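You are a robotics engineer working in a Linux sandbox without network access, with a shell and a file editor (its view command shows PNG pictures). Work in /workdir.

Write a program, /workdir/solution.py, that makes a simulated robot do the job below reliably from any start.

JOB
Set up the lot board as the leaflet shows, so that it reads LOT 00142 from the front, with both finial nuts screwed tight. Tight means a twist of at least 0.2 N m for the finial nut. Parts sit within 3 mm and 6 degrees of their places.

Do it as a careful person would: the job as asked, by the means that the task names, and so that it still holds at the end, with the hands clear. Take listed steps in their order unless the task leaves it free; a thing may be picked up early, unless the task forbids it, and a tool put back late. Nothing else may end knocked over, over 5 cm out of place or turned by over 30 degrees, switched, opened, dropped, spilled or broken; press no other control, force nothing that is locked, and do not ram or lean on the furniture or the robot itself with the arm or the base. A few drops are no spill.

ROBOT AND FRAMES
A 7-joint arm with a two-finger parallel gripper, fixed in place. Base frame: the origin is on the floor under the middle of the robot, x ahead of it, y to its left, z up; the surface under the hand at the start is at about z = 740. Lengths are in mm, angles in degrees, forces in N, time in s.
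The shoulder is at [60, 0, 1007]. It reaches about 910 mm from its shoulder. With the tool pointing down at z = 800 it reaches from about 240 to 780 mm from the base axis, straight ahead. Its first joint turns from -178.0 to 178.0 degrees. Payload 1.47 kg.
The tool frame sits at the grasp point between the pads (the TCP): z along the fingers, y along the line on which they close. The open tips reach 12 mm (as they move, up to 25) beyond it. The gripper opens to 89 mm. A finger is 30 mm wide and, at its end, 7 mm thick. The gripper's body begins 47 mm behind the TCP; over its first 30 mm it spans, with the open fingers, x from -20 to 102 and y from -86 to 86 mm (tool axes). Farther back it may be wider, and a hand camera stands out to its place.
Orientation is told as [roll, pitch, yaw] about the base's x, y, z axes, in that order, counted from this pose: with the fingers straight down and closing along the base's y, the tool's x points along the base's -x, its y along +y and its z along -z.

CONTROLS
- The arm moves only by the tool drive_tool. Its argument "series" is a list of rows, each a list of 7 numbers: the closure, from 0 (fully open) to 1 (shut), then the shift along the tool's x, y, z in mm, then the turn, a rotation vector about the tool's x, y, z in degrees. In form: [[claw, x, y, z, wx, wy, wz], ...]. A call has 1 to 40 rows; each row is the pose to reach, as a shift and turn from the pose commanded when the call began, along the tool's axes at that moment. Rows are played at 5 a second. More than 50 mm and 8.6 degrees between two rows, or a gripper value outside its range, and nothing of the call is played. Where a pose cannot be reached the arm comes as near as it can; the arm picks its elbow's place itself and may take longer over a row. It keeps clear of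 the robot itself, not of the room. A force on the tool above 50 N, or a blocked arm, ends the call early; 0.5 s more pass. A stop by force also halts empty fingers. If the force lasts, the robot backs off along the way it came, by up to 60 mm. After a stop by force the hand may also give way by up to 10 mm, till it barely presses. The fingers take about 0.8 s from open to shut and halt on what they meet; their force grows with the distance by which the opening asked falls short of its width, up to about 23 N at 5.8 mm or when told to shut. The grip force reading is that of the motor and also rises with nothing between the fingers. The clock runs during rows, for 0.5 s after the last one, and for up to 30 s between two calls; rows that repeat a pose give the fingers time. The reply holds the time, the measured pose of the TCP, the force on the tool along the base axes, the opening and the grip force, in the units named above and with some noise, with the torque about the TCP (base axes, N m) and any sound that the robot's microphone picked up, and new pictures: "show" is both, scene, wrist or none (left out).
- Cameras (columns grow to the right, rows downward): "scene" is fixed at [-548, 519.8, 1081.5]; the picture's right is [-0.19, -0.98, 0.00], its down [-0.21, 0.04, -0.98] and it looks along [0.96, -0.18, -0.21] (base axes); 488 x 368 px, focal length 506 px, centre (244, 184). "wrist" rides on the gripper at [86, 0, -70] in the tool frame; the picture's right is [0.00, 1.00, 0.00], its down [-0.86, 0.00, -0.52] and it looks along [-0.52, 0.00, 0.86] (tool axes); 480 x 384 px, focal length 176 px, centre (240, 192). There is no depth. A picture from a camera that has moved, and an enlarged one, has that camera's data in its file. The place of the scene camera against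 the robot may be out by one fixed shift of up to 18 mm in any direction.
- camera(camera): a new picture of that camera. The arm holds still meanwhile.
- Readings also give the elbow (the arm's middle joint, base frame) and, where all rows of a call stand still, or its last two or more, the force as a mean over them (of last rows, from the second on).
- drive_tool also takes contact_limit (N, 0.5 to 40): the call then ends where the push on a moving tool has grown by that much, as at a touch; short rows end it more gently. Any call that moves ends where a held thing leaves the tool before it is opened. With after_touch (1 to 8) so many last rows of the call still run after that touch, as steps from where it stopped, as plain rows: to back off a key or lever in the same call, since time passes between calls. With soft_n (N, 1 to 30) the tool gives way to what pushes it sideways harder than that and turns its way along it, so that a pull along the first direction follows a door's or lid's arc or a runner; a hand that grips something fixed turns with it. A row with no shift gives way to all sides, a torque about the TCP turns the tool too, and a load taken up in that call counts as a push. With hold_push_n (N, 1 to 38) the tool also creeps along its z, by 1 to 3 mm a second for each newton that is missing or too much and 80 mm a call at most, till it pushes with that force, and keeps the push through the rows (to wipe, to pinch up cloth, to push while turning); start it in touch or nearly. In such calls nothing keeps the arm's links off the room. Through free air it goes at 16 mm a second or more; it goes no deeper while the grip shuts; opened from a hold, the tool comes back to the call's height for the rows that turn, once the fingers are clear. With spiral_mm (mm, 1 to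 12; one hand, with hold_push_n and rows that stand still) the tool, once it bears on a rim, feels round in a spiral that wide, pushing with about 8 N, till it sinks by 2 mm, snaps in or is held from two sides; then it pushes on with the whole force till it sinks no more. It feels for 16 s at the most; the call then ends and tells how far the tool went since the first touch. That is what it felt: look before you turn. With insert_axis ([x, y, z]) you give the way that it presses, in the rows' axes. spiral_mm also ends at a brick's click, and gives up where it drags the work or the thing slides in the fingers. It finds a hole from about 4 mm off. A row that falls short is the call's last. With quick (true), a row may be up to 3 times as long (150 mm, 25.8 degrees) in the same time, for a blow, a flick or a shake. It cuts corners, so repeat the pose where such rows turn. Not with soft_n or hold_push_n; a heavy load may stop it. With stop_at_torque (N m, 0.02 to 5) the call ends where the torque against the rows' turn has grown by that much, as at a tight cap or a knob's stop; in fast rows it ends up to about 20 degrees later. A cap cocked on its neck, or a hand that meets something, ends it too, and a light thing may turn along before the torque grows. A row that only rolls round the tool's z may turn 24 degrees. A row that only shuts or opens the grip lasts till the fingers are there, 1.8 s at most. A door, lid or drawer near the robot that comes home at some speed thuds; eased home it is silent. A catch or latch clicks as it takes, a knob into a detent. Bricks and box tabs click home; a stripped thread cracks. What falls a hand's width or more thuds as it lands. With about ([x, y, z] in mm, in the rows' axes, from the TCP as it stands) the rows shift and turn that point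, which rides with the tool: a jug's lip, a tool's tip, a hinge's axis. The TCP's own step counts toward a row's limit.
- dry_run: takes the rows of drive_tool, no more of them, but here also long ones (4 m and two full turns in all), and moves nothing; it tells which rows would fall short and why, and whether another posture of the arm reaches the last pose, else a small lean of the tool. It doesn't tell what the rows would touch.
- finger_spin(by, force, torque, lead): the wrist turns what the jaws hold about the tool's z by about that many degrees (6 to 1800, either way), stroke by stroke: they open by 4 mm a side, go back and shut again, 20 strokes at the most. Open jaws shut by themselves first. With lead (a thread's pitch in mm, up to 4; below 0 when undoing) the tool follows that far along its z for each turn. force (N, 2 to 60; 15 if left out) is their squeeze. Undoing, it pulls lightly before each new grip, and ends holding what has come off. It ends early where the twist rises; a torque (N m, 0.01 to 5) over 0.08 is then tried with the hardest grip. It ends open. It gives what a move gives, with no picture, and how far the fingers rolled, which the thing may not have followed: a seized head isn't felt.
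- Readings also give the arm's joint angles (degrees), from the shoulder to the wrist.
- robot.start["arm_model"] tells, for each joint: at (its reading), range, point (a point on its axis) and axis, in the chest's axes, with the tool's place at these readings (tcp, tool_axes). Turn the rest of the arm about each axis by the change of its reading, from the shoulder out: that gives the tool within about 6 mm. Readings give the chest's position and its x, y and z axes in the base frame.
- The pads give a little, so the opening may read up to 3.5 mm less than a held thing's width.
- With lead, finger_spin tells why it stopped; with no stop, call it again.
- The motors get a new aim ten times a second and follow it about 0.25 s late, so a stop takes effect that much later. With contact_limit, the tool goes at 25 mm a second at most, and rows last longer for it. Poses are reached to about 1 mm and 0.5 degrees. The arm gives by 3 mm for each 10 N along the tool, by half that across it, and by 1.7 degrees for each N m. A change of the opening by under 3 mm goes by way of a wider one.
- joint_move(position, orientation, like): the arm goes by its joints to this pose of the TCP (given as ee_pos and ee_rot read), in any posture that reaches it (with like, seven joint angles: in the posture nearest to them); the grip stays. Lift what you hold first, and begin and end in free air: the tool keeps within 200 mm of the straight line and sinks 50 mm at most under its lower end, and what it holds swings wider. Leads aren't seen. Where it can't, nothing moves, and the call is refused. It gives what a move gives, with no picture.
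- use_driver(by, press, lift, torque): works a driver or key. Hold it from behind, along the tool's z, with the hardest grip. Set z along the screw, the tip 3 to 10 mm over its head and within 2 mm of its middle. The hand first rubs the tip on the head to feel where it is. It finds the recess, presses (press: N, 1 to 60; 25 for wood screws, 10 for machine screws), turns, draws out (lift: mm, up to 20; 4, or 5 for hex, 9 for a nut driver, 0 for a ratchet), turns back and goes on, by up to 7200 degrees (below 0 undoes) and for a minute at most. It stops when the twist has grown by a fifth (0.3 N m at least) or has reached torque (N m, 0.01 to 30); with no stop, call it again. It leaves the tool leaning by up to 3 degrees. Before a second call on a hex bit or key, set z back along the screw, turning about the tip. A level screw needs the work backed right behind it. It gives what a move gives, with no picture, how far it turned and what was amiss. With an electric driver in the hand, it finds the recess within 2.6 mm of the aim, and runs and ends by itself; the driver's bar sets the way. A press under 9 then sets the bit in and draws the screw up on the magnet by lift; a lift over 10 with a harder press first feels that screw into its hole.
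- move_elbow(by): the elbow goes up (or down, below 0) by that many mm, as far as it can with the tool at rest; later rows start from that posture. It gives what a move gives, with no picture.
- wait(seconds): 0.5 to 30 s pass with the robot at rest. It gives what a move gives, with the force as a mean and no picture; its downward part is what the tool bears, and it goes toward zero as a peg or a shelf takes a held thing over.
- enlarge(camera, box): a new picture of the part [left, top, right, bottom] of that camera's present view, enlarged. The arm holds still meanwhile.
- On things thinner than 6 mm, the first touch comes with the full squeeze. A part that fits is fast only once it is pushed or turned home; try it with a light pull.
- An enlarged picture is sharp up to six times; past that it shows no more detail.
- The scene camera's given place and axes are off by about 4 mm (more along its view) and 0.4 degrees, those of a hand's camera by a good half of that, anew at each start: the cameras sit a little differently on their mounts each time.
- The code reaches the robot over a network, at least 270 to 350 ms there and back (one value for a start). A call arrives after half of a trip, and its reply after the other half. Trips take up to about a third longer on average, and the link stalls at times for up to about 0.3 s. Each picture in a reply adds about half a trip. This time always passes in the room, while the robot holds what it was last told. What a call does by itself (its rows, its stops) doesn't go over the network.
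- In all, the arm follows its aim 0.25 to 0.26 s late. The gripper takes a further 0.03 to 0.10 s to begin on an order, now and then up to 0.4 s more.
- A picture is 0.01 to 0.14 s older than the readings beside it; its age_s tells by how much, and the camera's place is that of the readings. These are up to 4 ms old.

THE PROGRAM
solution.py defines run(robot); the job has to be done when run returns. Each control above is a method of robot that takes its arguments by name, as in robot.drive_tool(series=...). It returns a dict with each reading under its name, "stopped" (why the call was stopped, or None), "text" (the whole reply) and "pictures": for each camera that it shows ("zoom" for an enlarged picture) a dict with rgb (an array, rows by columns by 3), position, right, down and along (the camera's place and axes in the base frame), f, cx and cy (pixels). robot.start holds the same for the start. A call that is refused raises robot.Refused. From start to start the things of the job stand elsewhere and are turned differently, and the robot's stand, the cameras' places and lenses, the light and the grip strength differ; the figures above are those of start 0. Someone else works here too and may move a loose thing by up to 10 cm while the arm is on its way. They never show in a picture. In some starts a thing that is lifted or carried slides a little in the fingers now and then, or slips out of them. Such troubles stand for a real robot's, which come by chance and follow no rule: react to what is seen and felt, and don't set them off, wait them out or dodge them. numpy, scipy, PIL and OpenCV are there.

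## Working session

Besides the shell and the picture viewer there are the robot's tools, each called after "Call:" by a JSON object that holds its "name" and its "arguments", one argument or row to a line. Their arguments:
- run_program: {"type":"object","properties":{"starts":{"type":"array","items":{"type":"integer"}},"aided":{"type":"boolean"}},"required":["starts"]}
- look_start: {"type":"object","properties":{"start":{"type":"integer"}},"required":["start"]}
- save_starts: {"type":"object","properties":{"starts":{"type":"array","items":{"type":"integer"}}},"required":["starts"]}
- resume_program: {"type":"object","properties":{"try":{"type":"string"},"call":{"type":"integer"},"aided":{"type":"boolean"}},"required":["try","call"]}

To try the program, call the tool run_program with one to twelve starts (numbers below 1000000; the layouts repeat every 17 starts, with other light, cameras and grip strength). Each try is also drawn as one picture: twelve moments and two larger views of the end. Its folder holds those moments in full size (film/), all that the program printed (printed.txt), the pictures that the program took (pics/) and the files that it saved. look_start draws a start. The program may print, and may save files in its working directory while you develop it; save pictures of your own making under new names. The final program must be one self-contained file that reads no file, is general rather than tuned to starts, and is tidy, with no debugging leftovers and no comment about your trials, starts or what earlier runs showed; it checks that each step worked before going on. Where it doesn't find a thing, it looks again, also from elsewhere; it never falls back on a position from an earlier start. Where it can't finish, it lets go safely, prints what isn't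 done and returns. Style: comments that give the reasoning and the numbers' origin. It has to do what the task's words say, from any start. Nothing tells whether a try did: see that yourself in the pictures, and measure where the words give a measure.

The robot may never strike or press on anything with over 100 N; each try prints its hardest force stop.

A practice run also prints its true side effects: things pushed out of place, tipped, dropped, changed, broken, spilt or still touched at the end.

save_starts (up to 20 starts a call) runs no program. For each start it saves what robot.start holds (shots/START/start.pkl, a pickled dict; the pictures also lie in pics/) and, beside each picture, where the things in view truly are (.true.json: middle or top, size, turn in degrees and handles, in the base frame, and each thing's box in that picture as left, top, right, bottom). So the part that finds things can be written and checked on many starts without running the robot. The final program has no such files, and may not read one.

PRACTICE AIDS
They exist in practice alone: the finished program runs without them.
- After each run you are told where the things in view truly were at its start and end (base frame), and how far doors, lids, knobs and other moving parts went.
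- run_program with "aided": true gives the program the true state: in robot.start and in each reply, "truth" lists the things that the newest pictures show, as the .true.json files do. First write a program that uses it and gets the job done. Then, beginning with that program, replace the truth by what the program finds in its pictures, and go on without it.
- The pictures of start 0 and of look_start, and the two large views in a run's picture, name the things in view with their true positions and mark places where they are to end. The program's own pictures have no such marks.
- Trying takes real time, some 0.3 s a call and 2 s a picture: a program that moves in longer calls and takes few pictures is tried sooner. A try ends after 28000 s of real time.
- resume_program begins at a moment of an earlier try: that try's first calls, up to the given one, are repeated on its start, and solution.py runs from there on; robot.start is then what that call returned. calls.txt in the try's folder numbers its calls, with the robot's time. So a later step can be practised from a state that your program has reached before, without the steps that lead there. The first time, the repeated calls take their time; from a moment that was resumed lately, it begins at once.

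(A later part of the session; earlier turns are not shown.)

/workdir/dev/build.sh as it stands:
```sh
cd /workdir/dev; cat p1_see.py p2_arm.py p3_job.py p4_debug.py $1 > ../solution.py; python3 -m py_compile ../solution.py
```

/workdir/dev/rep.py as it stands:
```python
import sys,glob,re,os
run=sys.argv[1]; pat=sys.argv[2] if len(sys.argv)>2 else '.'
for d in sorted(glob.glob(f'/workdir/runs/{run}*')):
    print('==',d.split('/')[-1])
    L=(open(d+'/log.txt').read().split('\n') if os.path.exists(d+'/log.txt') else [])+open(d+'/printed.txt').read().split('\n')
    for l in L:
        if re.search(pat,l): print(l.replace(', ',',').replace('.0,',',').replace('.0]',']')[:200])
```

```bash
cd /workdir && sed -n 860,1130p dev/p3_job.py; cat dev/p4_debug.py
```

```text
        digit = NUMBER[slot]
        self.arm.open_to(FULL_OPENING)
        if self.tile and self.tile.lost and self.tile.in_hand is None:      # gone before it was gripped
            self.tile, self.holders_lost = None, True
        if self.tile is None:
            self.tile = self.find_tile(digit)
        if self.tile is None:
            self.holders_lost = True
            self.tile = self.find_tile(digit) or missing(tile_part(digit, self.frame))
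        tile = self.tile
        if tile.lost:
            grooves = [T @ shift(x, 0, HOLDER_FLOOR) for T, places, _ in self.holders
                       for x in apply(inv(T), tile.T[:3, 3])[:1] if abs(x) < holder_length(places) / 2]
            self.recover(tile, [self.seat(k) for k in range(5) if k not in self.filled] + grooves)
        if not same_place(tile.T, self.seat(slot)):
            self.pick(tile, self.choose_grip(tile, self.seat(slot)))

    def insert_tile(self, slot):
        arm, x, depth = self.arm, slot_x(slot), SLOT_MOUTH - SLOT_FLOOR
        self.carry(shift(x, 0, SLOT_FLOOR), box((x - 60, x + 60), 48, (15, 72)))
        # The fingertips stop 4 mm over the mouth, and the slot guides the tile the rest of the way.
        tips = fingertips(inv(arm.load.in_hand), TILE_T)[:, 2].min()
        # The mouth leaves 2.5 mm each way; along the slot the tile's place in the pads is least sure.
        for along in (0, 2, -2, 4, -4):
            place = self.seat(slot) @ shift(along)
            if self.lower(place, depth, [(-20, 0, 0), (20, 0, 0)], depth + 4 - tips) < depth - 10:
                self.tile.T = self.seat(slot)
                return self.release(TILE_T + 12)
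            arm.free_line(raised(arm.T, 15), 10)
        self.put_back()         # it may have turned in the pads
        self.lose(self.tile, "doesn't go into its slot")

    def set_tile(self, slot):
        if not self.arm.load:
            self.fetch_tile(slot)
        if self.arm.load:
            self.insert_tile(slot)
        height = self.press_home(self.seat(slot) @ shift(z=TILE_H))
        if height < -2:
            self.lose(self.tile, "isn't in its slot")
        if height > 2:
            self.tile.T = raised(self.seat(slot), max(height, 4))
            raise Trouble(f"the {self.tile.name} sticks in its slot")
        self.filled.add(slot)
        self.tile = None

    def read_board(self):
        """Reads the number from the front, and sets a tile again if it doesn't show its digit."""
        points = apply(self.frame, corners(box(125, 3, (SLOT_FLOOR, POST_TOP))))
        self.look_down(apply(self.frame, lattice([0, -40, 40], [-130, -100], [0])), points)
        view = self.arm.look(points, 8)
        for slot, digit in enumerate(NUMBER):
            ink = max(stroke_ink(view, self.seat(slot) @ shift(*play), digit)
                      for play in lattice([-3, -1.5, 0, 1.5, 3], [0], [-6, -3, 0, 3]))      # seen steeply
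            note('  reads', digit, ink)
            if ink < INKED:
                self.filled.discard(slot)
                self.tile = missing(tile_part(digit, self.seat(slot)))
                self.tile.in_hand = np.eye(4)
                self.persist(self.set_tile, slot)

    # ------------------------------------------------------------ header bar
    def fetch_bar(self, spot):
        """Takes the bar, unless it has fallen onto the studs."""
        bar = self.bar
        self.arm.open_to(FULL_OPENING)
        if bar.lost:
            self.recover(bar, [self.frame @ spot])
        if same_place(bar.T, self.frame @ spot):
            return
        for side in sorted((-120, 120), key=lambda y: abs(polar(bar.T @ shift(y=y))[0] - 400)):
            self.look_down(apply(bar.T, [(0, side, 0)]), apply(bar.T, lattice(np.arange(-160, 161, 40), [0], [14])))
            if not self.stands_near(bar):
                self.lose(bar, "isn't where it was")
            facing = bar_facing(self.arm.look(apply(bar.T, corners(box(78, 11, (0, 28)))), 5), bar.T)
            if facing is not None:
                break
        else:
            raise Trouble("the header bar's LOT plate doesn't show")
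        bar.T = facing
        grip = self.choose_grip(bar, self.frame @ spot)
        studs = [self.sight_stud(x, yaw_of(self.frame @ grip)) for x in (-STUD_X, STUD_X)]
        note('  studs', np.linalg.norm(studs[0] - studs[1]), six_of(inv(self.frame) @ between(*studs))[[0, 1, 5]])
        self.frame = between(*studs)
        self.pick(bar, grip)

    def start_bar(self, spot):
        """Brings both holes 6 mm over the studs; tells whether that worked.

        An end that rests on its stud gives a torque of 0.3 N m at that depth. Any deeper, it
        would tilt the bar in the pads till the other end jams.
        """
        arm, top = self.arm, STUD_TOP - POST_TOP
        studs = lattice([-STUD_X, STUD_X], [0], [0])
        held_up = np.ones(2)
        for along, across in ((0, 0), (0, 2), (0, -2), (2, 0), (-2, 0)):    # the chamfers catch 1.5 mm
            aim = between(*apply(self.frame, studs + lattice([along], across * held_up, [0])))
            height = self.lower(aim @ spot, top, studs, top - 6)
            tilting = arm.reply["ft_torque"] @ self.frame[:3, 1]
            note('  borne', tilting)
            if height < top - 4 and abs(tilting) < 0.15:
                return True
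            if abs(tilting) > 0.15 and (along, across) == (0, 0):
                held_up = np.array([tilting > 0, tilting < 0])
            arm.free_line(raised(arm.T, 14), 10)
        return False

    def mount_bar(self, spot):
        arm = self.arm
        self.carry(spot, box(70, 48, (15, 72)), 8.0)
        if not self.start_bar(spot):
            self.put_back()         # it may have tilted in the pads, which the table puts right
            raise Trouble("the header bar doesn't go over the studs")
        arm.ease(raised(arm.T, -6 - self.height_over(self.frame @ spot)))
        note('  lowered', self.height_over(self.frame @ spot))
        self.release(BAR_T + 16)
        self.bar.T = self.frame @ spot

    def set_bar(self):
        spot = shift(z=POST_TOP)
        if not self.arm.load:
            self.fetch_bar(spot)
        if self.arm.load:
            self.mount_bar(spot)
        top = self.frame @ spot @ shift(z=BAR_H)
        height = self.press_home(top)
        if height > 2:          # pressing on each end frees a bar that sticks askew
            height = [self.press_home(top @ shift(x)) for x in (-115, 115, 0)][-1]
        if height < -2:
            self.lose(self.bar, "isn't on the studs")
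        if height > 2:
            raise Trouble("the header bar sticks on the studs")
        self.bar, self.bar_on = None, True

    # ------------------------------------------------------------ nuts
    def fetch_nut(self, x, spot):
        """Takes a nut, unless it has fallen onto its stud."""
        nut, seat = self.nut, self.frame @ spot @ shift(z=THREAD)
        self.arm.open_to(FULL_OPENING)
        if nut.lost:
            self.recover(nut, [seat])
        if gap(nut.T, seat) < 3:
            return
        stud = self.sight_stud(x, yaw_of(self.frame @ spot))
        self.frame = shift(*stud - apply(self.frame, (x, 0, STUD_TOP))) @ self.frame
        grip = self.choose_grip(nut)
        turn = pose(yaw=yaw_of(grip))
        nut.T = nut.T @ turn
        self.pick(nut, inv(turn) @ grip)

    def on_thread(self, place):
        """On the thread the nut stands 5.7 mm under the stud's top, on the chamfer 2.7 at most."""
        limit = STUD_TOP - POST_TOP - BAR_H - 4
        if self.height_over(place) > limit:
            self.measure_held()     # it may only have slid again
        return self.height_over(place) <= limit

    def lift_off(self):
        """Lifts the nut off its stud, unless it has caught the thread; tells whether it came."""
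        arm, was = self.arm, self.arm.T
        for _ in range(12):
            arm.drive([raised(arm.T, 2)] * 2)
            note('  caught', arm.T[2, 3] - was[2, 3], arm.reply['wrist_force'])
            if arm.reply["wrist_force"][2] < -3.3:      # the nut weighs 1 N, the frame's end 4 N more
                arm.free_line(was, 1)
                return False
        return True

    def start_nut(self, x, spot):
        """Sets the nut over the stud's tip, where its thread begins."""
        arm, nut, top = self.arm, self.nut, STUD_TOP - POST_TOP - BAR_H
        self.carry(spot, box((x - 50, x + 50), 50, (0, POST_TOP)), 6.0)
        if arm.opening < arm.held_at - 2:
            self.put_back()
            self.lose(nut, "has slid till it hangs by its ball")
        place = self.frame @ spot
        self.lower(place, top, [(0, 0, 0)])
        if not self.on_thread(place):
            arm.drive([arm.T] * 3, hold_push_n=8, spiral_mm=3, insert_axis=(-arm.T[2, :3]).tolist())
            note('  spiral', self.height_over(place), arm.reply['wrist_force'], arm.reply['stopped'])
        if not self.on_thread(place) and self.lift_off():
            self.put_back()
            self.lose(nut, "doesn't go over its stud")
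        # Where the nut now is, the stud is.
        self.frame = shift(*(arm.T @ nut.in_hand - place)[:2, 3]) @ self.frame
        nut.T, arm.load = self.frame @ spot @ shift(z=THREAD), None
        arm.open_to(NUT_D + 8)

    def spin_nut(self, seat, height, by):
        """Turns the nut that stands so high over its seat; tells whether the twist rose to TWIST."""
        arm, turns = self.arm, by / 360
        # The hand follows the thread down, but must never get so low that the
        # fingertips rub on the bar, since that would feel like a tight nut.
        arm.free_line(hand(seat[:3, 3] + [0, 0, NUT_GRIP + max(height, turns * PITCH)], yaw_of(arm.T)), 5)
        reply = arm.ask(self.robot.finger_spin, by=by, force=15, torque=TWIST, lead=PITCH if by > 0 else -PITCH)
        arm.claw = 1 - arm.opening / FULL_OPENING
        note('  spin', [l for l in reply['text'].split('\n') if not re.match('time_s|ee_|wrist_f|grip|finger_f|elbow|chest|joint', l)], tell(arm.T), arm.opening, reply['time_s'])
        return "torque asked for" in reply["text"]

    def tighten_nut(self, seat):
        arm, height = self.arm, THREAD
        if gap(arm.T, seat) > 50:
            arm.open_to(NUT_D + 8)
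            self.travel(min((hand(seat[:3, 3], yaw_of(seat) + turn) for turn in range(0, 360, 30)),
                            key=lambda T: self.strain(raised(T, NUT_GRIP), NUT_D, ["frame", self.nut])))
        for _ in range(3):
            # Three times two turns take up the thread; the rest is for finding its start.
            tight = any(self.spin_nut(seat, height - 2 * k * PITCH, 720) for k in range(6))
            self.release(NUT_D + 16)
            height = self.press_home(seat @ shift(z=NUT_H))
            if tight and abs(height) < 2:
                return
            if height < -2:
                self.lose(self.nut, "has come off its stud")
            arm.open_to(NUT_D + 8)
            if tight:       # stiff while still high: it has started askew, so back it off
                self.spin_nut(seat, height, -360)
        raise GiveUp("a finial nut doesn't screw down")

    def set_nut(self, x):
        # The nut is round, so the hand may arrive at any yaw: along the bar, camera inwards.
        spot = pose((x, 0, POST_TOP + BAR_H), 180 * (x < 0))
        self.nut = self.nut or min(self.nuts, key=lambda nut: gap(nut.T, self.frame @ spot) + 1000 * nut.lost)
        if not self.arm.load:
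            self.fetch_nut(x, spot)
        if self.arm.load:
            self.start_nut(x, spot)
        self.tighten_nut(self.frame @ spot)
        self.nuts.remove(self.nut)
        self.nut = None

    # ------------------------------------------------------------ the whole
    def persist(self, step, *args):
        """Does a step, with more tries after a trouble."""
        for _ in range(8):
            try:
                if self.arm.load and self.arm.load.lost:        # still held by its sides
                    self.put_back()
                return step(*args)
            except Trouble as why:
                print(f"Trying again: {why}.")
                note('TROUBLE', why, tell(self.arm.T), self.arm.reply['time_s'])
        raise GiveUp("the step has failed eight times")

    def stand_clear(self):
        """Sets down what the hand holds, and takes it away from the things."""
        arm = self.arm
        if arm.load:
            with suppress(Trouble):
                self.put_back()
        with suppress(Trouble):
            if arm.load:        # no way back, so onto whatever is below
                arm.line(at_height(arm.T, TABLE), 10, contact_limit=4)
                self.release(arm.held_at + 16)
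            self.survey_view(polar(arm.T if self.frame is None else self.frame)[1])


def run(robot):
    job = Job(robot)
    steps = [("finding the things", job.survey), ("measuring the frame", job.calibrate),
             *[(f"tile {digit} in slot {slot + 1}", job.set_tile, slot) for slot, digit in enumerate(NUMBER)],
             ("reading the number", job.read_board), ("the header bar", job.set_bar),
             ("the left finial nut", job.set_nut, -STUD_X), ("the right finial nut", job.set_nut, STUD_X)]
    try:
        while steps:
            job.persist(*steps[0][1:])
            steps.pop(0)
        print(f"Done: the board reads LOT {NUMBER}, and both finial nuts are tight.")
    except GiveUp as why:
        print(f"Stopped: {why}. Not done: {', '.join(step[0] for step in steps)}.")
    job.stand_clear()


import re, pickle
DUMP = []

LOG = []


def note(*a):
    LOG.append(' '.join(str(np.round(np.asarray(x, float), 2).tolist() if isinstance(x, (np.ndarray, float, np.floating)) else x) for x in a))


def tell(T):
    return np.r_[T[:3, 3], yaw_of(T)]



def true_off(arm, T, part):
    if not arm.truth:
        return None
    h = {TILE: 36, BAR: 14, NUT: 17}[part.shape]
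    t = min((t for t in arm.truth if part.name.split()[0] in t['name'] and 'holder' not in t['name']), key=lambda t: np.linalg.norm(apply(inv(T), t['centre']) - [0, 0, h]), default=None)
    return None if t is None else np.r_[apply(inv(T), t['centre']) - [0, 0, h], wrap(t['yaw'] - yaw_of(T))]


def note_view(self, reply):
    self.truth = reply.get('truth')
    DUMP.append(dict(tool=self.T, opening=self.opening, mount=self.optics.mount.copy(), tint=self.optics.tint, truth=self.truth, in_hand=self.load.in_hand if self.load else None, load=self.load.name if self.load else None))


def logged(f):
    def g(robot):
        try:
            f(robot)
        finally:
            pickle.dump(DUMP, open('dump.pkl', 'wb'))
            open('log.txt', 'w').write('\n'.join(LOG))
    return g


run = logged(run)
```

```bash
cd /workdir && cat dev/p2_arm.py; sh dev/build.sh e7.py
```

```text
# ---------------------------------------------------------------- the arm
SHOULDER = np.array([60.0, 0.0])
FINGERS_DOWN = np.diag([-1.0, 1.0, -1.0, 1.0])
CAMERA_ON_HAND = np.array([86.0, 0.0, -70.0])
FULL_OPENING = 88.5


class Trouble(Exception):
    """A step has failed in a way that another try may mend."""


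class GiveUp(Exception):
    """The job can't be finished."""


def hand(xyz, yaw, lean=0.0):
    """A tool pose with the fingers down; lean swings their tips towards the camera's side."""
    return pose(xyz, yaw) @ FINGERS_DOWN @ pose(pitch=lean)


def raised(T, by):
    return shift(z=by) @ T


def at_height(T, z):
    return raised(T, z - T[2, 3])


def polar(T):
    x, y = T[:2, 3] - SHOULDER
    return np.hypot(x, y), np.degrees(np.arctan2(y, x))


def from_polar(radius, bearing, z):
    return np.r_[SHOULDER + radius * pose(yaw=bearing)[:2, 0], z]


def wrist_roll(T):
    """Roughly the last joint's angle at a pose, with the elbow up. It ends at 175 degrees."""
    return wrap(polar(T)[1] - yaw_of(T) - 180)


def stretch(T):
    """The wrist joint's distance from the shoulder, 649 mm at full stretch (from arm_model).

    That joint lies 247 mm behind the TCP and 76 mm off the tool's axis, on the shoulder's side.
    """
    top = apply(T, (0, 0, -247)) - (*SHOULDER, 1007)
    along = top @ T[:3, 2]
    return np.hypot(along, np.sqrt(top @ top - along ** 2) - 76)


def within_reach(T):
    """The pose with its fingers swung outwards as far as is needed to reach it."""
    about = pose(T[:3, 3], polar(T)[1])
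    for _ in range(60):
        if stretch(T) < 630:
            break
        T = about @ pose(pitch=-0.5) @ inv(about) @ T
    return T


def hand_hull(opening):
    """Points on the hand in the tool frame: fingers, palm, camera, the box opposite it, wrist."""
    tip, half = tip_reach(opening), opening / 2
    both = np.array([-1, 1])
    return np.vstack([
        lattice([-15, 0, 15], np.outer(both, [half, half + 7]).ravel(), [tip, tip - 15]),
        lattice([-17, 0, 17], both * (half + 18), [tip - 30, tip - 50]),
        lattice([-20, 0, 20], np.linspace(-1, 1, 11) * (55 + 0.7 * half), [-47, -77]),
        lattice(np.linspace(20, 102, 8), np.linspace(-24, 24, 5), [-47, -75, -100]),
        lattice([-62, -45], [-18, 0, 18], [-80, -120]),
        *[apply(pose(yaw=yaw), lattice([48], [0], [-90, -125, -160, -220, -285])) for yaw in range(0, 360, 30)]])


class Arm:
    """Moves to poses in the base frame, always reckoned from the measured pose."""

    def __init__(self, robot):
        self.robot, self.optics = robot, Optics()
        self.claw = 0.0
        self.load = None        # the Part in the fingers
        self.held_at = 0.0      # the opening at which it was gripped
        self.read(robot.start)

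    def read(self, reply):
        self.reply = reply
        roll, pitch, yaw = reply["ee_rot"]
        self.T = pose(reply["ee_pos"], yaw, pitch, roll) @ FINGERS_DOWN
        self.opening = reply["gripper_width"]
        return reply

    def ask(self, control, **arguments):
        try:
            return self.read(control(**arguments))
        except self.robot.Refused as why:
            raise Trouble(f"the arm refused a move: {why}")

    def drive(self, poses, **options):
        """Plays the poses as rows; tells whether the call was stopped early."""
        rows = [[float(self.claw), *map(float, six_of(inv(self.T) @ T))] for T in poses]
        reply = self.ask(self.robot.drive_tool, series=rows, **options)
        note('STOP', reply["stopped"], tell(self.T), self.opening, reply['time_s']) if reply["stopped"] and 'as much as was asked' not in reply["stopped"] else None
        # The pads give 3.5 mm at most, and a nut's ball is 4 mm thinner than its drum.
        if self.load and self.opening < max(2, self.held_at - 8):
            note('DROP', reply['time_s'], tell(self.T))
            part, self.load = self.load, None
            part.T, part.lost = self.T @ part.in_hand, True
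            raise Trouble(f"the {part.name} slipped out of the fingers")
        return bool(reply["stopped"])

    def follow(self, poses, **options):
        """Plays a path of any length; tells whether it was stopped early."""
        poses = [within_reach(T) for T in poses]
        while poses:
            # A call takes 40 rows, and a rotation vector less than half a turn.
            count = 1
            while (count < min(len(poses), 40)
                   and np.linalg.norm(six_of(inv(self.T) @ poses[count])[3:]) < 160):
                count += 1
            if self.drive(poses[:count], **options):
                return True
            if gap(self.T, poses[count - 1]) > 15:
                note('SHORT', self.reply['text'], tell(poses[count - 1]), stretch(poses[count - 1]))
                raise Trouble("the arm fell short of a pose")
            poses = poses[count:]
        return False

    def line(self, goal, step=30.0, **options):
        """A straight move in steps of so many mm; tells whether it was stopped early."""
        move = six_of(inv(self.T) @ goal)
        count = int(max(np.linalg.norm(move[:3]) / step, np.linalg.norm(move[3:]) / 6)) + 1
        return self.follow([self.T @ nudge(move * (k + 1) / count) for k in range(count)], **options)

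    def free_line(self, goal, step=30.0):
        if self.line(goal, step):
            raise Trouble(f"a move was stopped: {self.reply['stopped']}")

    def ease(self, goal):
        """Slowly up to a touch, giving way sideways, so that chamfers can lead a part in."""
        self.line(goal, 2, contact_limit=8, soft_n=2)

    def settle(self, goal, point=(0, 0, 0), within=0.5):
        """Corrects the joints' play until a point in the tool frame is where it should be."""
        for _ in range(4):
            if (np.linalg.norm((apply(self.T, point) - apply(goal, point))[..., :2], axis=-1).max() < within
                    and gap(self.T, goal) < 1.5):
                break
            self.free_line(goal)

    def swing_path(self, goal, inset=0.0):
        """An arc round the shoulder, eased at both ends, that keeps the wrist within its range.

        inset draws the middle of the arc towards the shoulder.
        """
        def parts(T):
            return np.array([*polar(T), T[2, 3], wrist_roll(T)])

        def tilt(T):
            return six_of(inv(hand(T[:3, 3], yaw_of(T))) @ T)

        start, end = parts(self.T), parts(goal)
        joint = self.reply["joint angles"][6]
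        start[3] = joint + wrap(start[3] - joint)
        change, tilting = end - start, tilt(goal) - tilt(self.T)
        length = np.linalg.norm([abs(change[0]) + 3 * inset, change[2],
                                 np.radians(change[1]) * max(start[0], end[0])])
        turn = np.linalg.norm([change[1] - change[3], *tilting[3:]])
        count = int(1.57 * max(length / 42, turn / 7)) + 1        # easing peaks at pi/2 of the mean
        poses = []
        for t in (1 - np.cos(np.pi * np.arange(1, count + 1) / count)) / 2:
            radius, bearing, z, roll = start + t * change
            poses.append(hand(from_polar(radius - inset * np.sin(np.pi * t), bearing, z),
                              bearing - roll - 180) @ nudge(tilt(self.T) + t * tilting))
        return poses

    def open_to(self, opening):
        claw = np.clip(1 - opening / FULL_OPENING, 0, 1)
        if claw != self.claw:
            self.claw = claw
            self.drive([self.T] * 4)

    def pixels(self, T, points):
        """Where points would fall in the whole wrist picture from a tool pose, and their depth."""
        local = apply(inv(T @ self.mounting), points)
        depth = np.maximum(local[:, 2:], 30)
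        return self.lens[1:] + self.lens[0] * local[:, :2] / depth, depth

    def would_show(self, T, points):
        """The share of the points that the camera would see from a tool pose."""
        inside = (np.abs(self.pixels(T, points)[0] / self.lens[1:] - 1) < 0.92).all(1)
        return np.mean(inside & ~hidden(apply(inv(T), points), hand_boxes(self.opening), CAMERA_ON_HAND))

    def look(self, points=None, margin=15.0):
        """A wrist picture, enlarged to the given points plus a margin in mm."""
        if points is None:
            return self.picture((100, 0, 380, 224))         # all that lies above the fingertips
        pixels, depth = self.pixels(self.T, points)
        pad = self.lens[0] * margin / depth
        size = 2 * self.lens[1:]
        low, high = np.clip((pixels - pad).min(0), 0, size), np.clip((pixels + pad).max(0), 0, size)
        half = size / 2 * np.clip(((high - low) / size).max(), 1 / 6, 1)    # sharp up to six times
        middle = np.clip((low + high) / 2, half, size - half)
        return self.picture((*(middle - half), *(middle + half)))

    def picture(self, area):
        reply = self.robot.enlarge(camera="wrist", box=[int(round(v)) for v in area])
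        picture = reply["pictures"]["zoom"]
        view = View(picture, self.T, self.opening, self.optics)
        note_view(self, reply)
        if self.load:
            view.screens.append((self.T @ self.load.in_hand, [self.load.bounds]))
        return view

    def learn_camera(self):
        picture = self.robot.start["pictures"]["wrist"]
        self.mounting = inv(self.T) @ View(picture, self.T, self.opening, self.optics).given
        self.lens = np.array([picture["f"], picture["cx"], picture["cy"]])
```

Call:
{"name": "run_program", "arguments": {
  "starts": [72,73,74,75,76],
  "aided": true
}}

```text
start 72: the program ran to its end; ended at 528 s after 253 calls; force stops 0; side effects: none; picture: runs/042_start72/film.png
truly, at the start (base frame, mm): lot board frame middle [465.0, 274.0, 809.0], turned -46.0 degrees; number zero tile middle [300.0, 553.0, 782.0], turned -56.0 degrees; number zero tile middle [754.0, -49.0, 782.0], turned -34.0 degrees; number one tile middle [615.0, 46.0, 782.0], turned -34.0 degrees; number four tile middle [269.0, 599.0, 782.0], turned -56.0 degrees; number two tile middle [662.0, 15.0, 782.0], turned -34.0 degrees; header bar middle [388.0, 155.0, 754.0], turned 153.0 degrees; finial nut middle [186.0, 375.0, 757.0], turned 150.0 degrees; finial nut middle [500.0, -49.0, 757.0], turned 170.0 degrees; number seven tile middle [332.0, 506.0, 782.0], turned -56.0 degrees; leaflet middle [589.0, 386.0, 873.0], turned -46.0 degrees; tile holder middle [300.0, 553.0, 752.0], turned -56.0 degrees
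truly, at the end (base frame, mm): lot board frame middle [465.0, 274.0, 809.0], turned -46.0 degrees; number zero tile middle [300.0, 553.0, 782.0], turned -56.0 degrees; number zero tile middle [754.0, -49.0, 782.0], turned -34.0 degrees; number one tile middle [615.0, 46.0, 782.0], turned -34.0 degrees; number four tile middle [269.0, 599.0, 782.0], turned -56.0 degrees; number two tile middle [662.0, 15.0, 782.0], turned -34.0 degrees; header bar middle [444.0, 234.0, 800.0], turned -73.0 degrees; finial nut middle [186.0, 375.0, 757.0], turned 150.0 degrees; finial nut middle [500.0, -49.0, 757.0], turned 170.0 degrees
gave up in round 2 three times

start 73: the program ran to its end; ended at 264 s after 120 calls; force stops 0; side effects: none; picture: runs/042_start73/film.png
truly, at the start (base frame, mm): lot board frame middle [419.0, 316.0, 809.0], turned 141.0 degrees; number zero tile middle [206.0, 569.0, 782.0], turned -25.0 degrees; number zero tile middle [738.0, 41.0, 782.0], turned -35.0 degrees; number one tile middle [601.0, 139.0, 782.0], turned -35.0 degrees; number four tile middle [155.0, 592.0, 782.0], turned -25.0 degrees; number two tile middle [647.0, 106.0, 782.0], turned -35.0 degrees; header bar middle [544.0, 377.0, 754.0], turned -45.0 degrees; finial nut middle [347.0, 220.0, 757.0], turned -157.0 degrees; finial nut middle [479.0, 106.0, 757.0], turned -156.0 degrees; number seven tile middle [256.0, 545.0, 782.0], turned -25.0 degrees; tile holder middle [206.0, 569.0, 752.0], turned -25.0 degrees; leaflet middle [590.0, 567.0, 873.0], turned -36.0 degrees
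truly, at the end (base frame, mm): lot board frame middle [419.0, 316.0, 809.0], turned 141.0 degrees; number zero tile middle [206.0, 569.0, 782.0], turned -25.0 degrees; number zero tile middle [738.0, 41.0, 782.0], turned -35.0 degrees; number one tile middle [601.0, 139.0, 782.0], turned -35.0 degrees; number four tile middle [155.0, 592.0, 782.0], turned -25.0 degrees; number two tile middle [647.0, 106.0, 782.0], turned -35.0 degrees; header bar middle [544.0, 377.0, 754.0], turned -45.0 degrees; finial nut middle [347.0, 220.0, 757.0], turned -157.0 degrees; finial nut middle [479.0, 106.0, 757.0], turned -156.0 degrees
gave up in round 0 three times

start 74: the program ran to its end; ended at 689 s after 329 calls; force stops 0; side effects: lb header was dropped, not set down; picture: runs/042_start74/film.png
truly, at the start (base frame, mm): lot board frame middle [427.0, -126.0, 809.0], turned -93.0 degrees; number zero tile middle [459.0, 162.0, 782.0], turned -72.0 degrees; number zero tile middle [479.0, -551.0, 782.0], turned -114.0 degrees; number one tile middle [548.0, -397.0, 782.0], turned -114.0 degrees; number four tile middle [442.0, 216.0, 782.0], turned -72.0 degrees; number two tile middle [525.0, -448.0, 782.0], turned -114.0 degrees; header bar middle [264.0, -286.0, 754.0], turned -98.0 degrees; finial nut middle [321.0, 51.0, 757.0], turned 93.0 degrees; finial nut middle [357.0, -402.0, 757.0], turned 60.0 degrees; number nine tile middle [502.0, -500.0, 782.0], turned -114.0 degrees
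truly, at the end (base frame, mm): lot board frame middle [427.0, -126.0, 809.0], turned -93.0 degrees; number zero tile middle [459.0, 162.0, 782.0], turned -72.0 degrees; number zero tile middle [479.0, -551.0, 782.0], turned -114.0 degrees; number one tile middle [548.0, -397.0, 782.0], turned -114.0 degrees; number four tile middle [442.0, 216.0, 782.0], turned -72.0 degrees; number two tile middle [525.0, -448.0, 782.0], turned -114.0 degrees; header bar middle [428.0, -127.0, 852.0], turned -93.0 degrees; finial nut middle [321.0, 51.0, 757.0], turned 93.0 degrees; finial nut middle [358.0, -402.0, 757.0], turned 61.0 degrees
all rounds done

start 75: the program ran to its end; ended at 266 s after 118 calls; force stops 0; side effects: none; picture: runs/042_start75/film.png
truly, at the start (base frame, mm): lot board frame middle [334.0, 440.0, 809.0], turned -58.0 degrees; number zero tile middle [65.0, 629.0, 782.0], turned -13.0 degrees; number zero tile middle [537.0, 93.0, 782.0], turned -55.0 degrees; number one tile middle [439.0, 229.0, 782.0], turned -55.0 degrees; number four tile middle [11.0, 642.0, 782.0], turned -13.0 degrees; number two tile middle [472.0, 184.0, 782.0], turned -55.0 degrees; header bar middle [207.0, 403.0, 754.0], turned 133.0 degrees; finial nut middle [-1.0, 466.0, 757.0], turned -65.0 degrees; finial nut middle [337.0, 221.0, 757.0], turned 43.0 degrees; number seven tile middle [120.0, 616.0, 782.0], turned -13.0 degrees; tile holder middle [65.0, 629.0, 752.0], turned -13.0 degrees
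truly, at the end (base frame, mm): lot board frame middle [334.0, 440.0, 809.0], turned -58.0 degrees; number zero tile middle [65.0, 629.0, 782.0], turned -13.0 degrees; number zero tile middle [537.0, 93.0, 782.0], turned -55.0 degrees; number one tile middle [439.0, 229.0, 782.0], turned -55.0 degrees; number four tile middle [11.0, 642.0, 782.0], turned -13.0 degrees; number two tile middle [472.0, 184.0, 782.0], turned -55.0 degrees; header bar middle [207.0, 403.0, 754.0], turned 133.0 degrees; finial nut middle [-1.0, 466.0, 757.0], turned -65.0 degrees; finial nut middle [337.0, 221.0, 757.0], turned 43.0 degrees
gave up in round 0 three times

start 76: the program ran to its end; ended at 365 s after 168 calls; force stops 0; side effects: none; picture: runs/042_start76/film.png
truly, at the start (base frame, mm): lot board frame middle [506.0, -123.0, 809.0], turned -89.0 degrees; number zero tile middle [469.0, 187.0, 782.0], turned -85.0 degrees; number zero tile middle [536.0, -525.0, 782.0], turned -69.0 degrees; number one tile middle [475.0, -369.0, 782.0], turned -69.0 degrees; number four tile middle [464.0, 243.0, 782.0], turned -85.0 degrees; number two tile middle [496.0, -421.0, 782.0], turned -69.0 degrees; header bar middle [383.0, -63.0, 754.0], turned 96.0 degrees; finial nut middle [329.0, 124.0, 757.0], turned -179.0 degrees; finial nut middle [290.0, -249.0, 757.0], turned -173.0 degrees; number nine tile middle [516.0, -473.0, 782.0], turned -69.0 degrees; tile holder middle [506.0, -447.0, 752.0], turned -69.0 degrees; leaflet middle [742.0, -140.0, 873.0], turned -73.0 degrees
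truly, at the end (base frame, mm): lot board frame middle [506.0, -123.0, 809.0], turned -89.0 degrees; number zero tile middle [469.0, 187.0, 782.0], turned -85.0 degrees; number zero tile middle [536.0, -525.0, 782.0], turned -69.0 degrees; number one tile middle [475.0, -369.0, 782.0], turned -69.0 degrees; number four tile middle [464.0, 243.0, 782.0], turned -85.0 degrees; number two tile middle [496.0, -421.0, 782.0], turned -69.0 degrees; header bar middle [329.0, -74.0, 754.0], turned 92.0 degrees; finial nut middle [329.0, 124.0, 757.0], turned -179.0 degrees; finial nut middle [290.0, -249.0, 757.0], turned -173.0 degrees
gave up in round 1 three times
```

```bash
cd /workdir && for s in 73 75 76 72; do echo == $s; python3 dev/rep.py 042_start$s 'right|move|loose|letters|joints|out|TROUBLE|STOP|FORCED|HELD|held|grip|examine|last look|holes|measure' | cut -c1-230; done
```

```text
== 73
== 042_start73
  measure header bar [545.02,377.16,740,134.46] 0.71 0.98 [-1.71,-2.11,-0.13] true [0.6,0.84,0,-179.46]
  grip header bar 26.5 -1.0 1.97 44.02 roll -96.59 80.78
  holes 284.3 [-0.35,0.3,0.08] true [-0.25,-1.14,0,0.46]
  last look 0.96 [3.66,-0.23]
TROUBLE the header bar has moved [545.2,378,805.3,-45.7] 112.9
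  loose bar [545.12,377.09,753.95] [0,-0.03,1] [-6.53,0.32,-7.37,-1.64,-0.15,-0.08] [0.67,0.33,0.48,0.53,0.54,0.63] 0.93
  examine header bar [545.12,377.09,753.95] [0,-0.03,1] true [0.72,0.86,0.07,-179.39]
  letters [2.34,4.87,2.49] [-15.58,-0.52,13.06]
  measure header bar [544.94,377.8,740,-45.6] 0.82 0.97 [-0.63,0.37,0.01] true [-0.09,-1.23,-0,0.6]
  grip header bar 26.5 -1.0 1.97 44.32 roll -96.48 80.65
  holes 284.6 [0,0.15,0.1] true [-0.09,-1.38,0,0.5]
  last look 0.94 [3.02,-0.35]
TROUBLE the header bar has moved [545,377.8,805.5,-45.7] 179.7
  loose bar [545.11,377.26,753.63] [0,-0.02,1] [-6.2,-0.62,-3.63,-1.3,-2.75,-0.52] [0.68,0.2,0.44,0.45,0.29,0.24] 0.96
  examine header bar [545.11,377.26,753.63] [0,-0.02,1] true [0.6,0.97,0.39,-179.39]
  letters [2.33,4.81,2.41] [-15.47,-0.41,13.17]
  measure header bar [544.94,377.75,740,-45.63] 0.82 0.98 [-0.47,0.22,-0.02] true [-0.12,-1.2,-0,0.63]
  grip header bar 26.5 -1.0 1.97 44.1 roll -96.46 80.65
  holes 284.1 [-0.15,0.3,0.16] true [0.03,-1.5,0,0.47]
  last look 0.9 [3.21,-0.73]
TROUBLE the header bar has moved [544.5,377.5,806.1,-45.4] 254.6
== 75
== 042_start75
  measure header bar [205.9,402.64,740,133.04] 0.74 0.9 [0.11,2.02,-0.15] true [-0.48,-1.05,0,-0.04]
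  grip header bar 26.5 -1.0 2.0 44.5 roll -62.96 116.76
  holes 284.3 [-0.05,0.25,0.02] true [-0.43,-1.3,0,-0.06]
  last look 0.95 [-2.94,-0.04]
TROUBLE the header bar has moved [204.5,403,807.3,-46.9] 115.0
  loose bar [206.67,401.75,753.83] [0,-0.01,1] [-6.78,-0.83,0.33,-0.72,2.17,0.62] [0.64,0.28,0.44,0.49,0.38,0.34] 0.98
  examine header bar [206.67,401.75,753.83] [0,-0.01,1] true [0.69,-1.1,0.16,-0]
  letters [2.36,4.79,2.57] [-13.79,1.25,14.76]
  measure header bar [206.32,401.83,740,132.97] 0.74 0.91 [0.3,0.19,-0.03] true [0.39,-1.29,-0,0.03]
  grip header bar 26.5 -1.0 2.0 44.75 roll -62.98 116.6
  holes 284.1 [0.65,0.15,0.06] true [-0.26,-1.44,0,-0.03]
  last look 0.93 [-3.29,-0.11]
TROUBLE the header bar has moved [205.9,402.1,806.7,-46.6] 186.8
  loose bar [206.23,402.13,753.36] [0,-0.01,1] [-7.65,-1.48,0.41,-0.73,1.2,0.46] [0.68,0.25,0.48,0.47,0.37,0.33] 0.99
  examine header bar [206.23,402.13,753.36] [0,-0.01,1] true [0.12,-1.16,0.63,-0]
  letters [2.32,4.84,2.58] [-14.31,0.77,14.24]
  measure header bar [206.26,401.92,740,132.97] 0.78 0.9 [-0.16,0.12,-0.03] true [0.28,-1.28,-0,0.03]
  grip header bar 26.5 -1.0 2.0 44.95 roll -62.97 116.65
  holes 284.0 [0.5,-0.05,0.06] true [-0.22,-1.23,0,-0.04]
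  last look 0.97 [-2.94,0.13]
TROUBLE the header bar has moved [205.9,401.7,806.8,-46.9] 258.2
== 76
== 042_start76
  measure header bar [382.85,-62.24,740,96.29] 0.65 0.99 [8.02,0.03,-0.22] true [-0.77,-0.07,0,-0.29]
  grip header bar 29.55 -0.97 23.03 38.96 roll 71.75 -105.3
  holes 283.9 [-0.05,-0.3,0.08] true [-0.72,0.23,0,-0.37]
  last look 0.92 [2.3,-0.54]
  gripped 22.1 [0.56,0.6,0.62,0.07,-0,0.26] [-0.6,0.5,1.1]
HELD 127.5
  held header bar -5.12 0.0 far -5.44 0.0 22.1 true [-1.12,-0.3,0.2,-0.1]
FORCED header bar 1 40 [369.79,-64.17,864.7,103.01] 134.2
  loose bar [329.49,-73.4,754.37] [0,-0,1] [5.13,0.16,0.78,-0.05,-0.22,-0.36] [0.63,0.27,0.5,0.34,0.41,0.57] 0.98
  examine header bar [329.49,-73.4,754.37] [0,-0,1] true [-0.59,0.51,-0.37,0.2]
  letters [2.26,4.62,2.29] [-15.31,-0.3,13.27]
  measure header bar [329.17,-73.65,740,91.75] 0.7 0.99 [-0.24,0.33,-0.05] true [-0.35,0.18,-0,0.25]
  grip header bar 29.55 -0.97 167.54 45.47 roll 71.71 -105.39
  holes 284.1 [-0.05,-0.3,0.08] true [-0.3,0.48,0,0.17]
  last look 0.89 [3.53,-0.79]
TROUBLE the header bar has moved [328.9,-79.8,811.3,91.75] 208.3
  loose bar [329.41,-73.16,754.72] [0.01,0,1] [4.78,-0.62,-2.92,0.18,-3.83,-0.84] [0.69,0.27,0.53,0.36,0.4,0.58] 0.99
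  examine header bar [329.41,-73.16,754.72] [0.01,0,1] true [-0.83,0.43,-0.71,0.23]
  letters [2.24,4.61,2.31] [-15.3,-0.29,13.24]
  measure header bar [329.05,-73.68,740,91.77] 0.68 0.99 [-0.51,0.38,-0.01] true [-0.32,0.06,-0,0.23]
  grip header bar 29.55 -0.97 168.09 45.43 roll 71.68 -105.45
  holes 284.1 [-0.15,-0.45,0.1] true [-0.17,0.51,0,0.13]
  last look 0.86 [2.64,-0.76]
TROUBLE the header bar has moved [328.7,-78.5,809.7,91.87] 282.2
  loose bar [329.31,-73.6,753.82] [0,0.01,1] [1.66,-1.09,-2.17,0.58,-2.11,-1.22] [0.66,0.31,0.37,0.36,0.39,0.29] 0.98
  examine header bar [329.31,-73.6,753.82] [0,0.01,1] true [-0.39,0.32,0.17,0.19]
  letters [2.28,4.67,2.3] [-15.03,-0.01,13.58]
  measure header bar [328.96,-73.35,740,91.77] 0.73 0.99 [0.26,0.34,-0.03] true [-0.65,-0.02,-0,0.23]
  grip header bar 29.55 -0.97 169.78 45.73 roll 71.73 -105.41
  holes 283.6 [-0.2,-0.4,0.08] true [-0.45,0.38,0,0.15]
  last look 0.9 [2.72,-0.62]
TROUBLE the header bar has moved [329.6,-82.9,810.5,91.97] 356.4
== 72
== 042_start72
  measure header bar [387.5,153.73,740,152.81] 0.64 0.97 [9.45,-0.78,-0.17] true [0.13,-1.35,0,0.19]
  grip header bar 26.5 -1.0 1.7 53.52 roll 52.34 -100.39
  holes 284.2 [-0.2,-0.5,0] true [0.33,-0.85,0,0.19]
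  last look 0.98 [0.49,-0.29]
  gripped 22.1 [-0.37,0.18,0.2,-0.1,0.1,-0.39] [-0.4,-0.2,-0.4]
HELD 130.9
  held header bar -0.51 1.0 far -0.51 1.0 22.1 true [-0.1,-0.92,-0.3,-0.2]
FORCED header bar 1 37 [393.02,164.17,865.34,152.76] 137.6
  loose bar [394.87,172.16,754.47] [0,0,1] [5.27,-1.09,3.61,0.16,0.72,-0.09] [0.72,0.36,0.43,0.38,0.41,0.32] 0.94
  examine header bar [394.87,172.16,754.47] [0,0,1] true [0.29,-0.8,-0.47,0.44]
  letters [2.32,4.81,2.58] [-15.7,-0.59,12.92]
  measure header bar [395.21,171.85,740,151.52] 0.78 0.99 [-0.44,0.11,-0.04] true [0.73,-0.91,-0,0.48]
  grip header bar 26.5 -1.0 1.73 37.23 roll 55.62 -100.46
  holes 283.9 [-0.05,-0.25,0.06] true [0.78,-0.66,0,0.42]
  last look 0.97 [0.73,-0.3]
  gripped 22.1 [-0.31,0.22,0.2,0,0,0.48] [-0.7,-0.5,0]
HELD 215.6
  held header bar -0.57 1.0 far -0.57 1.0 22.1 true [0.56,-0.3,0.2,-0.2]
FORCED header bar 26 37 [457.83,261.05,923.9,-63.9] 225.8
  letters [0,0,0] [0,0,0]
  letters [0,0,0] [0,0,0]
  letters [0,0,3.7] [0,0,17.92]
  letters [0,0.71,0] [0,-0.19,0]
  loose bar [458.1,226.36,808.62] [0.34,-0.04,0.94] [-3,-2.68,-1.08,-2.63,0.17,-0.2] [0.29,0.28,0.25,0.21,0.24,0.28] 0.48
  loose bar [454.91,226.72,815.26] [0.4,0.05,0.92] [2.92,0.52,-1.29,3.12,-0.7,0.24] [0.3,0.29,0.24,0.23,0.29,0.26] 0.54
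  loose bar [449.28,223.83,806.79] [0.36,0.6,0.72] [-5.08,4.32,0.4,39.32,1.06,-1.8] [0.33,0.35,0.26,0.26,0.22,0.3] 0.48
TROUBLE the header bar isn't to be seen [260.1,508.1,1042.7,-30.24] 337.0
  letters [0,0,0] [0,0,0]
  letters [0,0,0] [0,0,0]
  letters [0,0,3.08] [0,0,16.97]
  letters [0,0.48,0] [0,-0.37,0]
  loose bar [455.34,236.58,804.03] [0.28,-0.04,0.96] [1.52,-2.17,0.6,-2.4,-1.73,0.24] [0.39,0.26,0.33,0.3,0.24,0.26] 0.53
  loose bar [455.98,240.7,806.73] [0.28,-0.19,0.94] [5.82,-4.94,-1.84,-11.35,0.44,-0.06] [0.4,0.28,0.33,0.27,0.25,0.29] 0.44
TROUBLE the header bar isn't to be seen [234.4,397.5,1047,-135.27] 426.1
  letters [0,0,0] [0,0,0]
  letters [0,0,0] [0,0,0]
  letters [0,0,4.27] [0,0,17.36]
  letters [0.02,5.53,4.08] [-20.42,4.33,9.14]
  loose bar [448.7,233.89,800.95] [0.28,0.43,0.86] [4.93,4.24,-1.81,26.89,-0.9,0.33] [0.4,0.41,0.29,0.28,0.26,0.31] 0.54
  loose bar [456.33,235.65,803.86] [0.26,-0.09,0.96] [3.59,-3.27,4.8,-4.98,-2.43,0.49] [0.36,0.22,0.26,0.23,0.28,0.26] 0.53
TROUBLE the header bar isn't to be seen [222.7,408.9,1044.3,-150.09] 523.2
```

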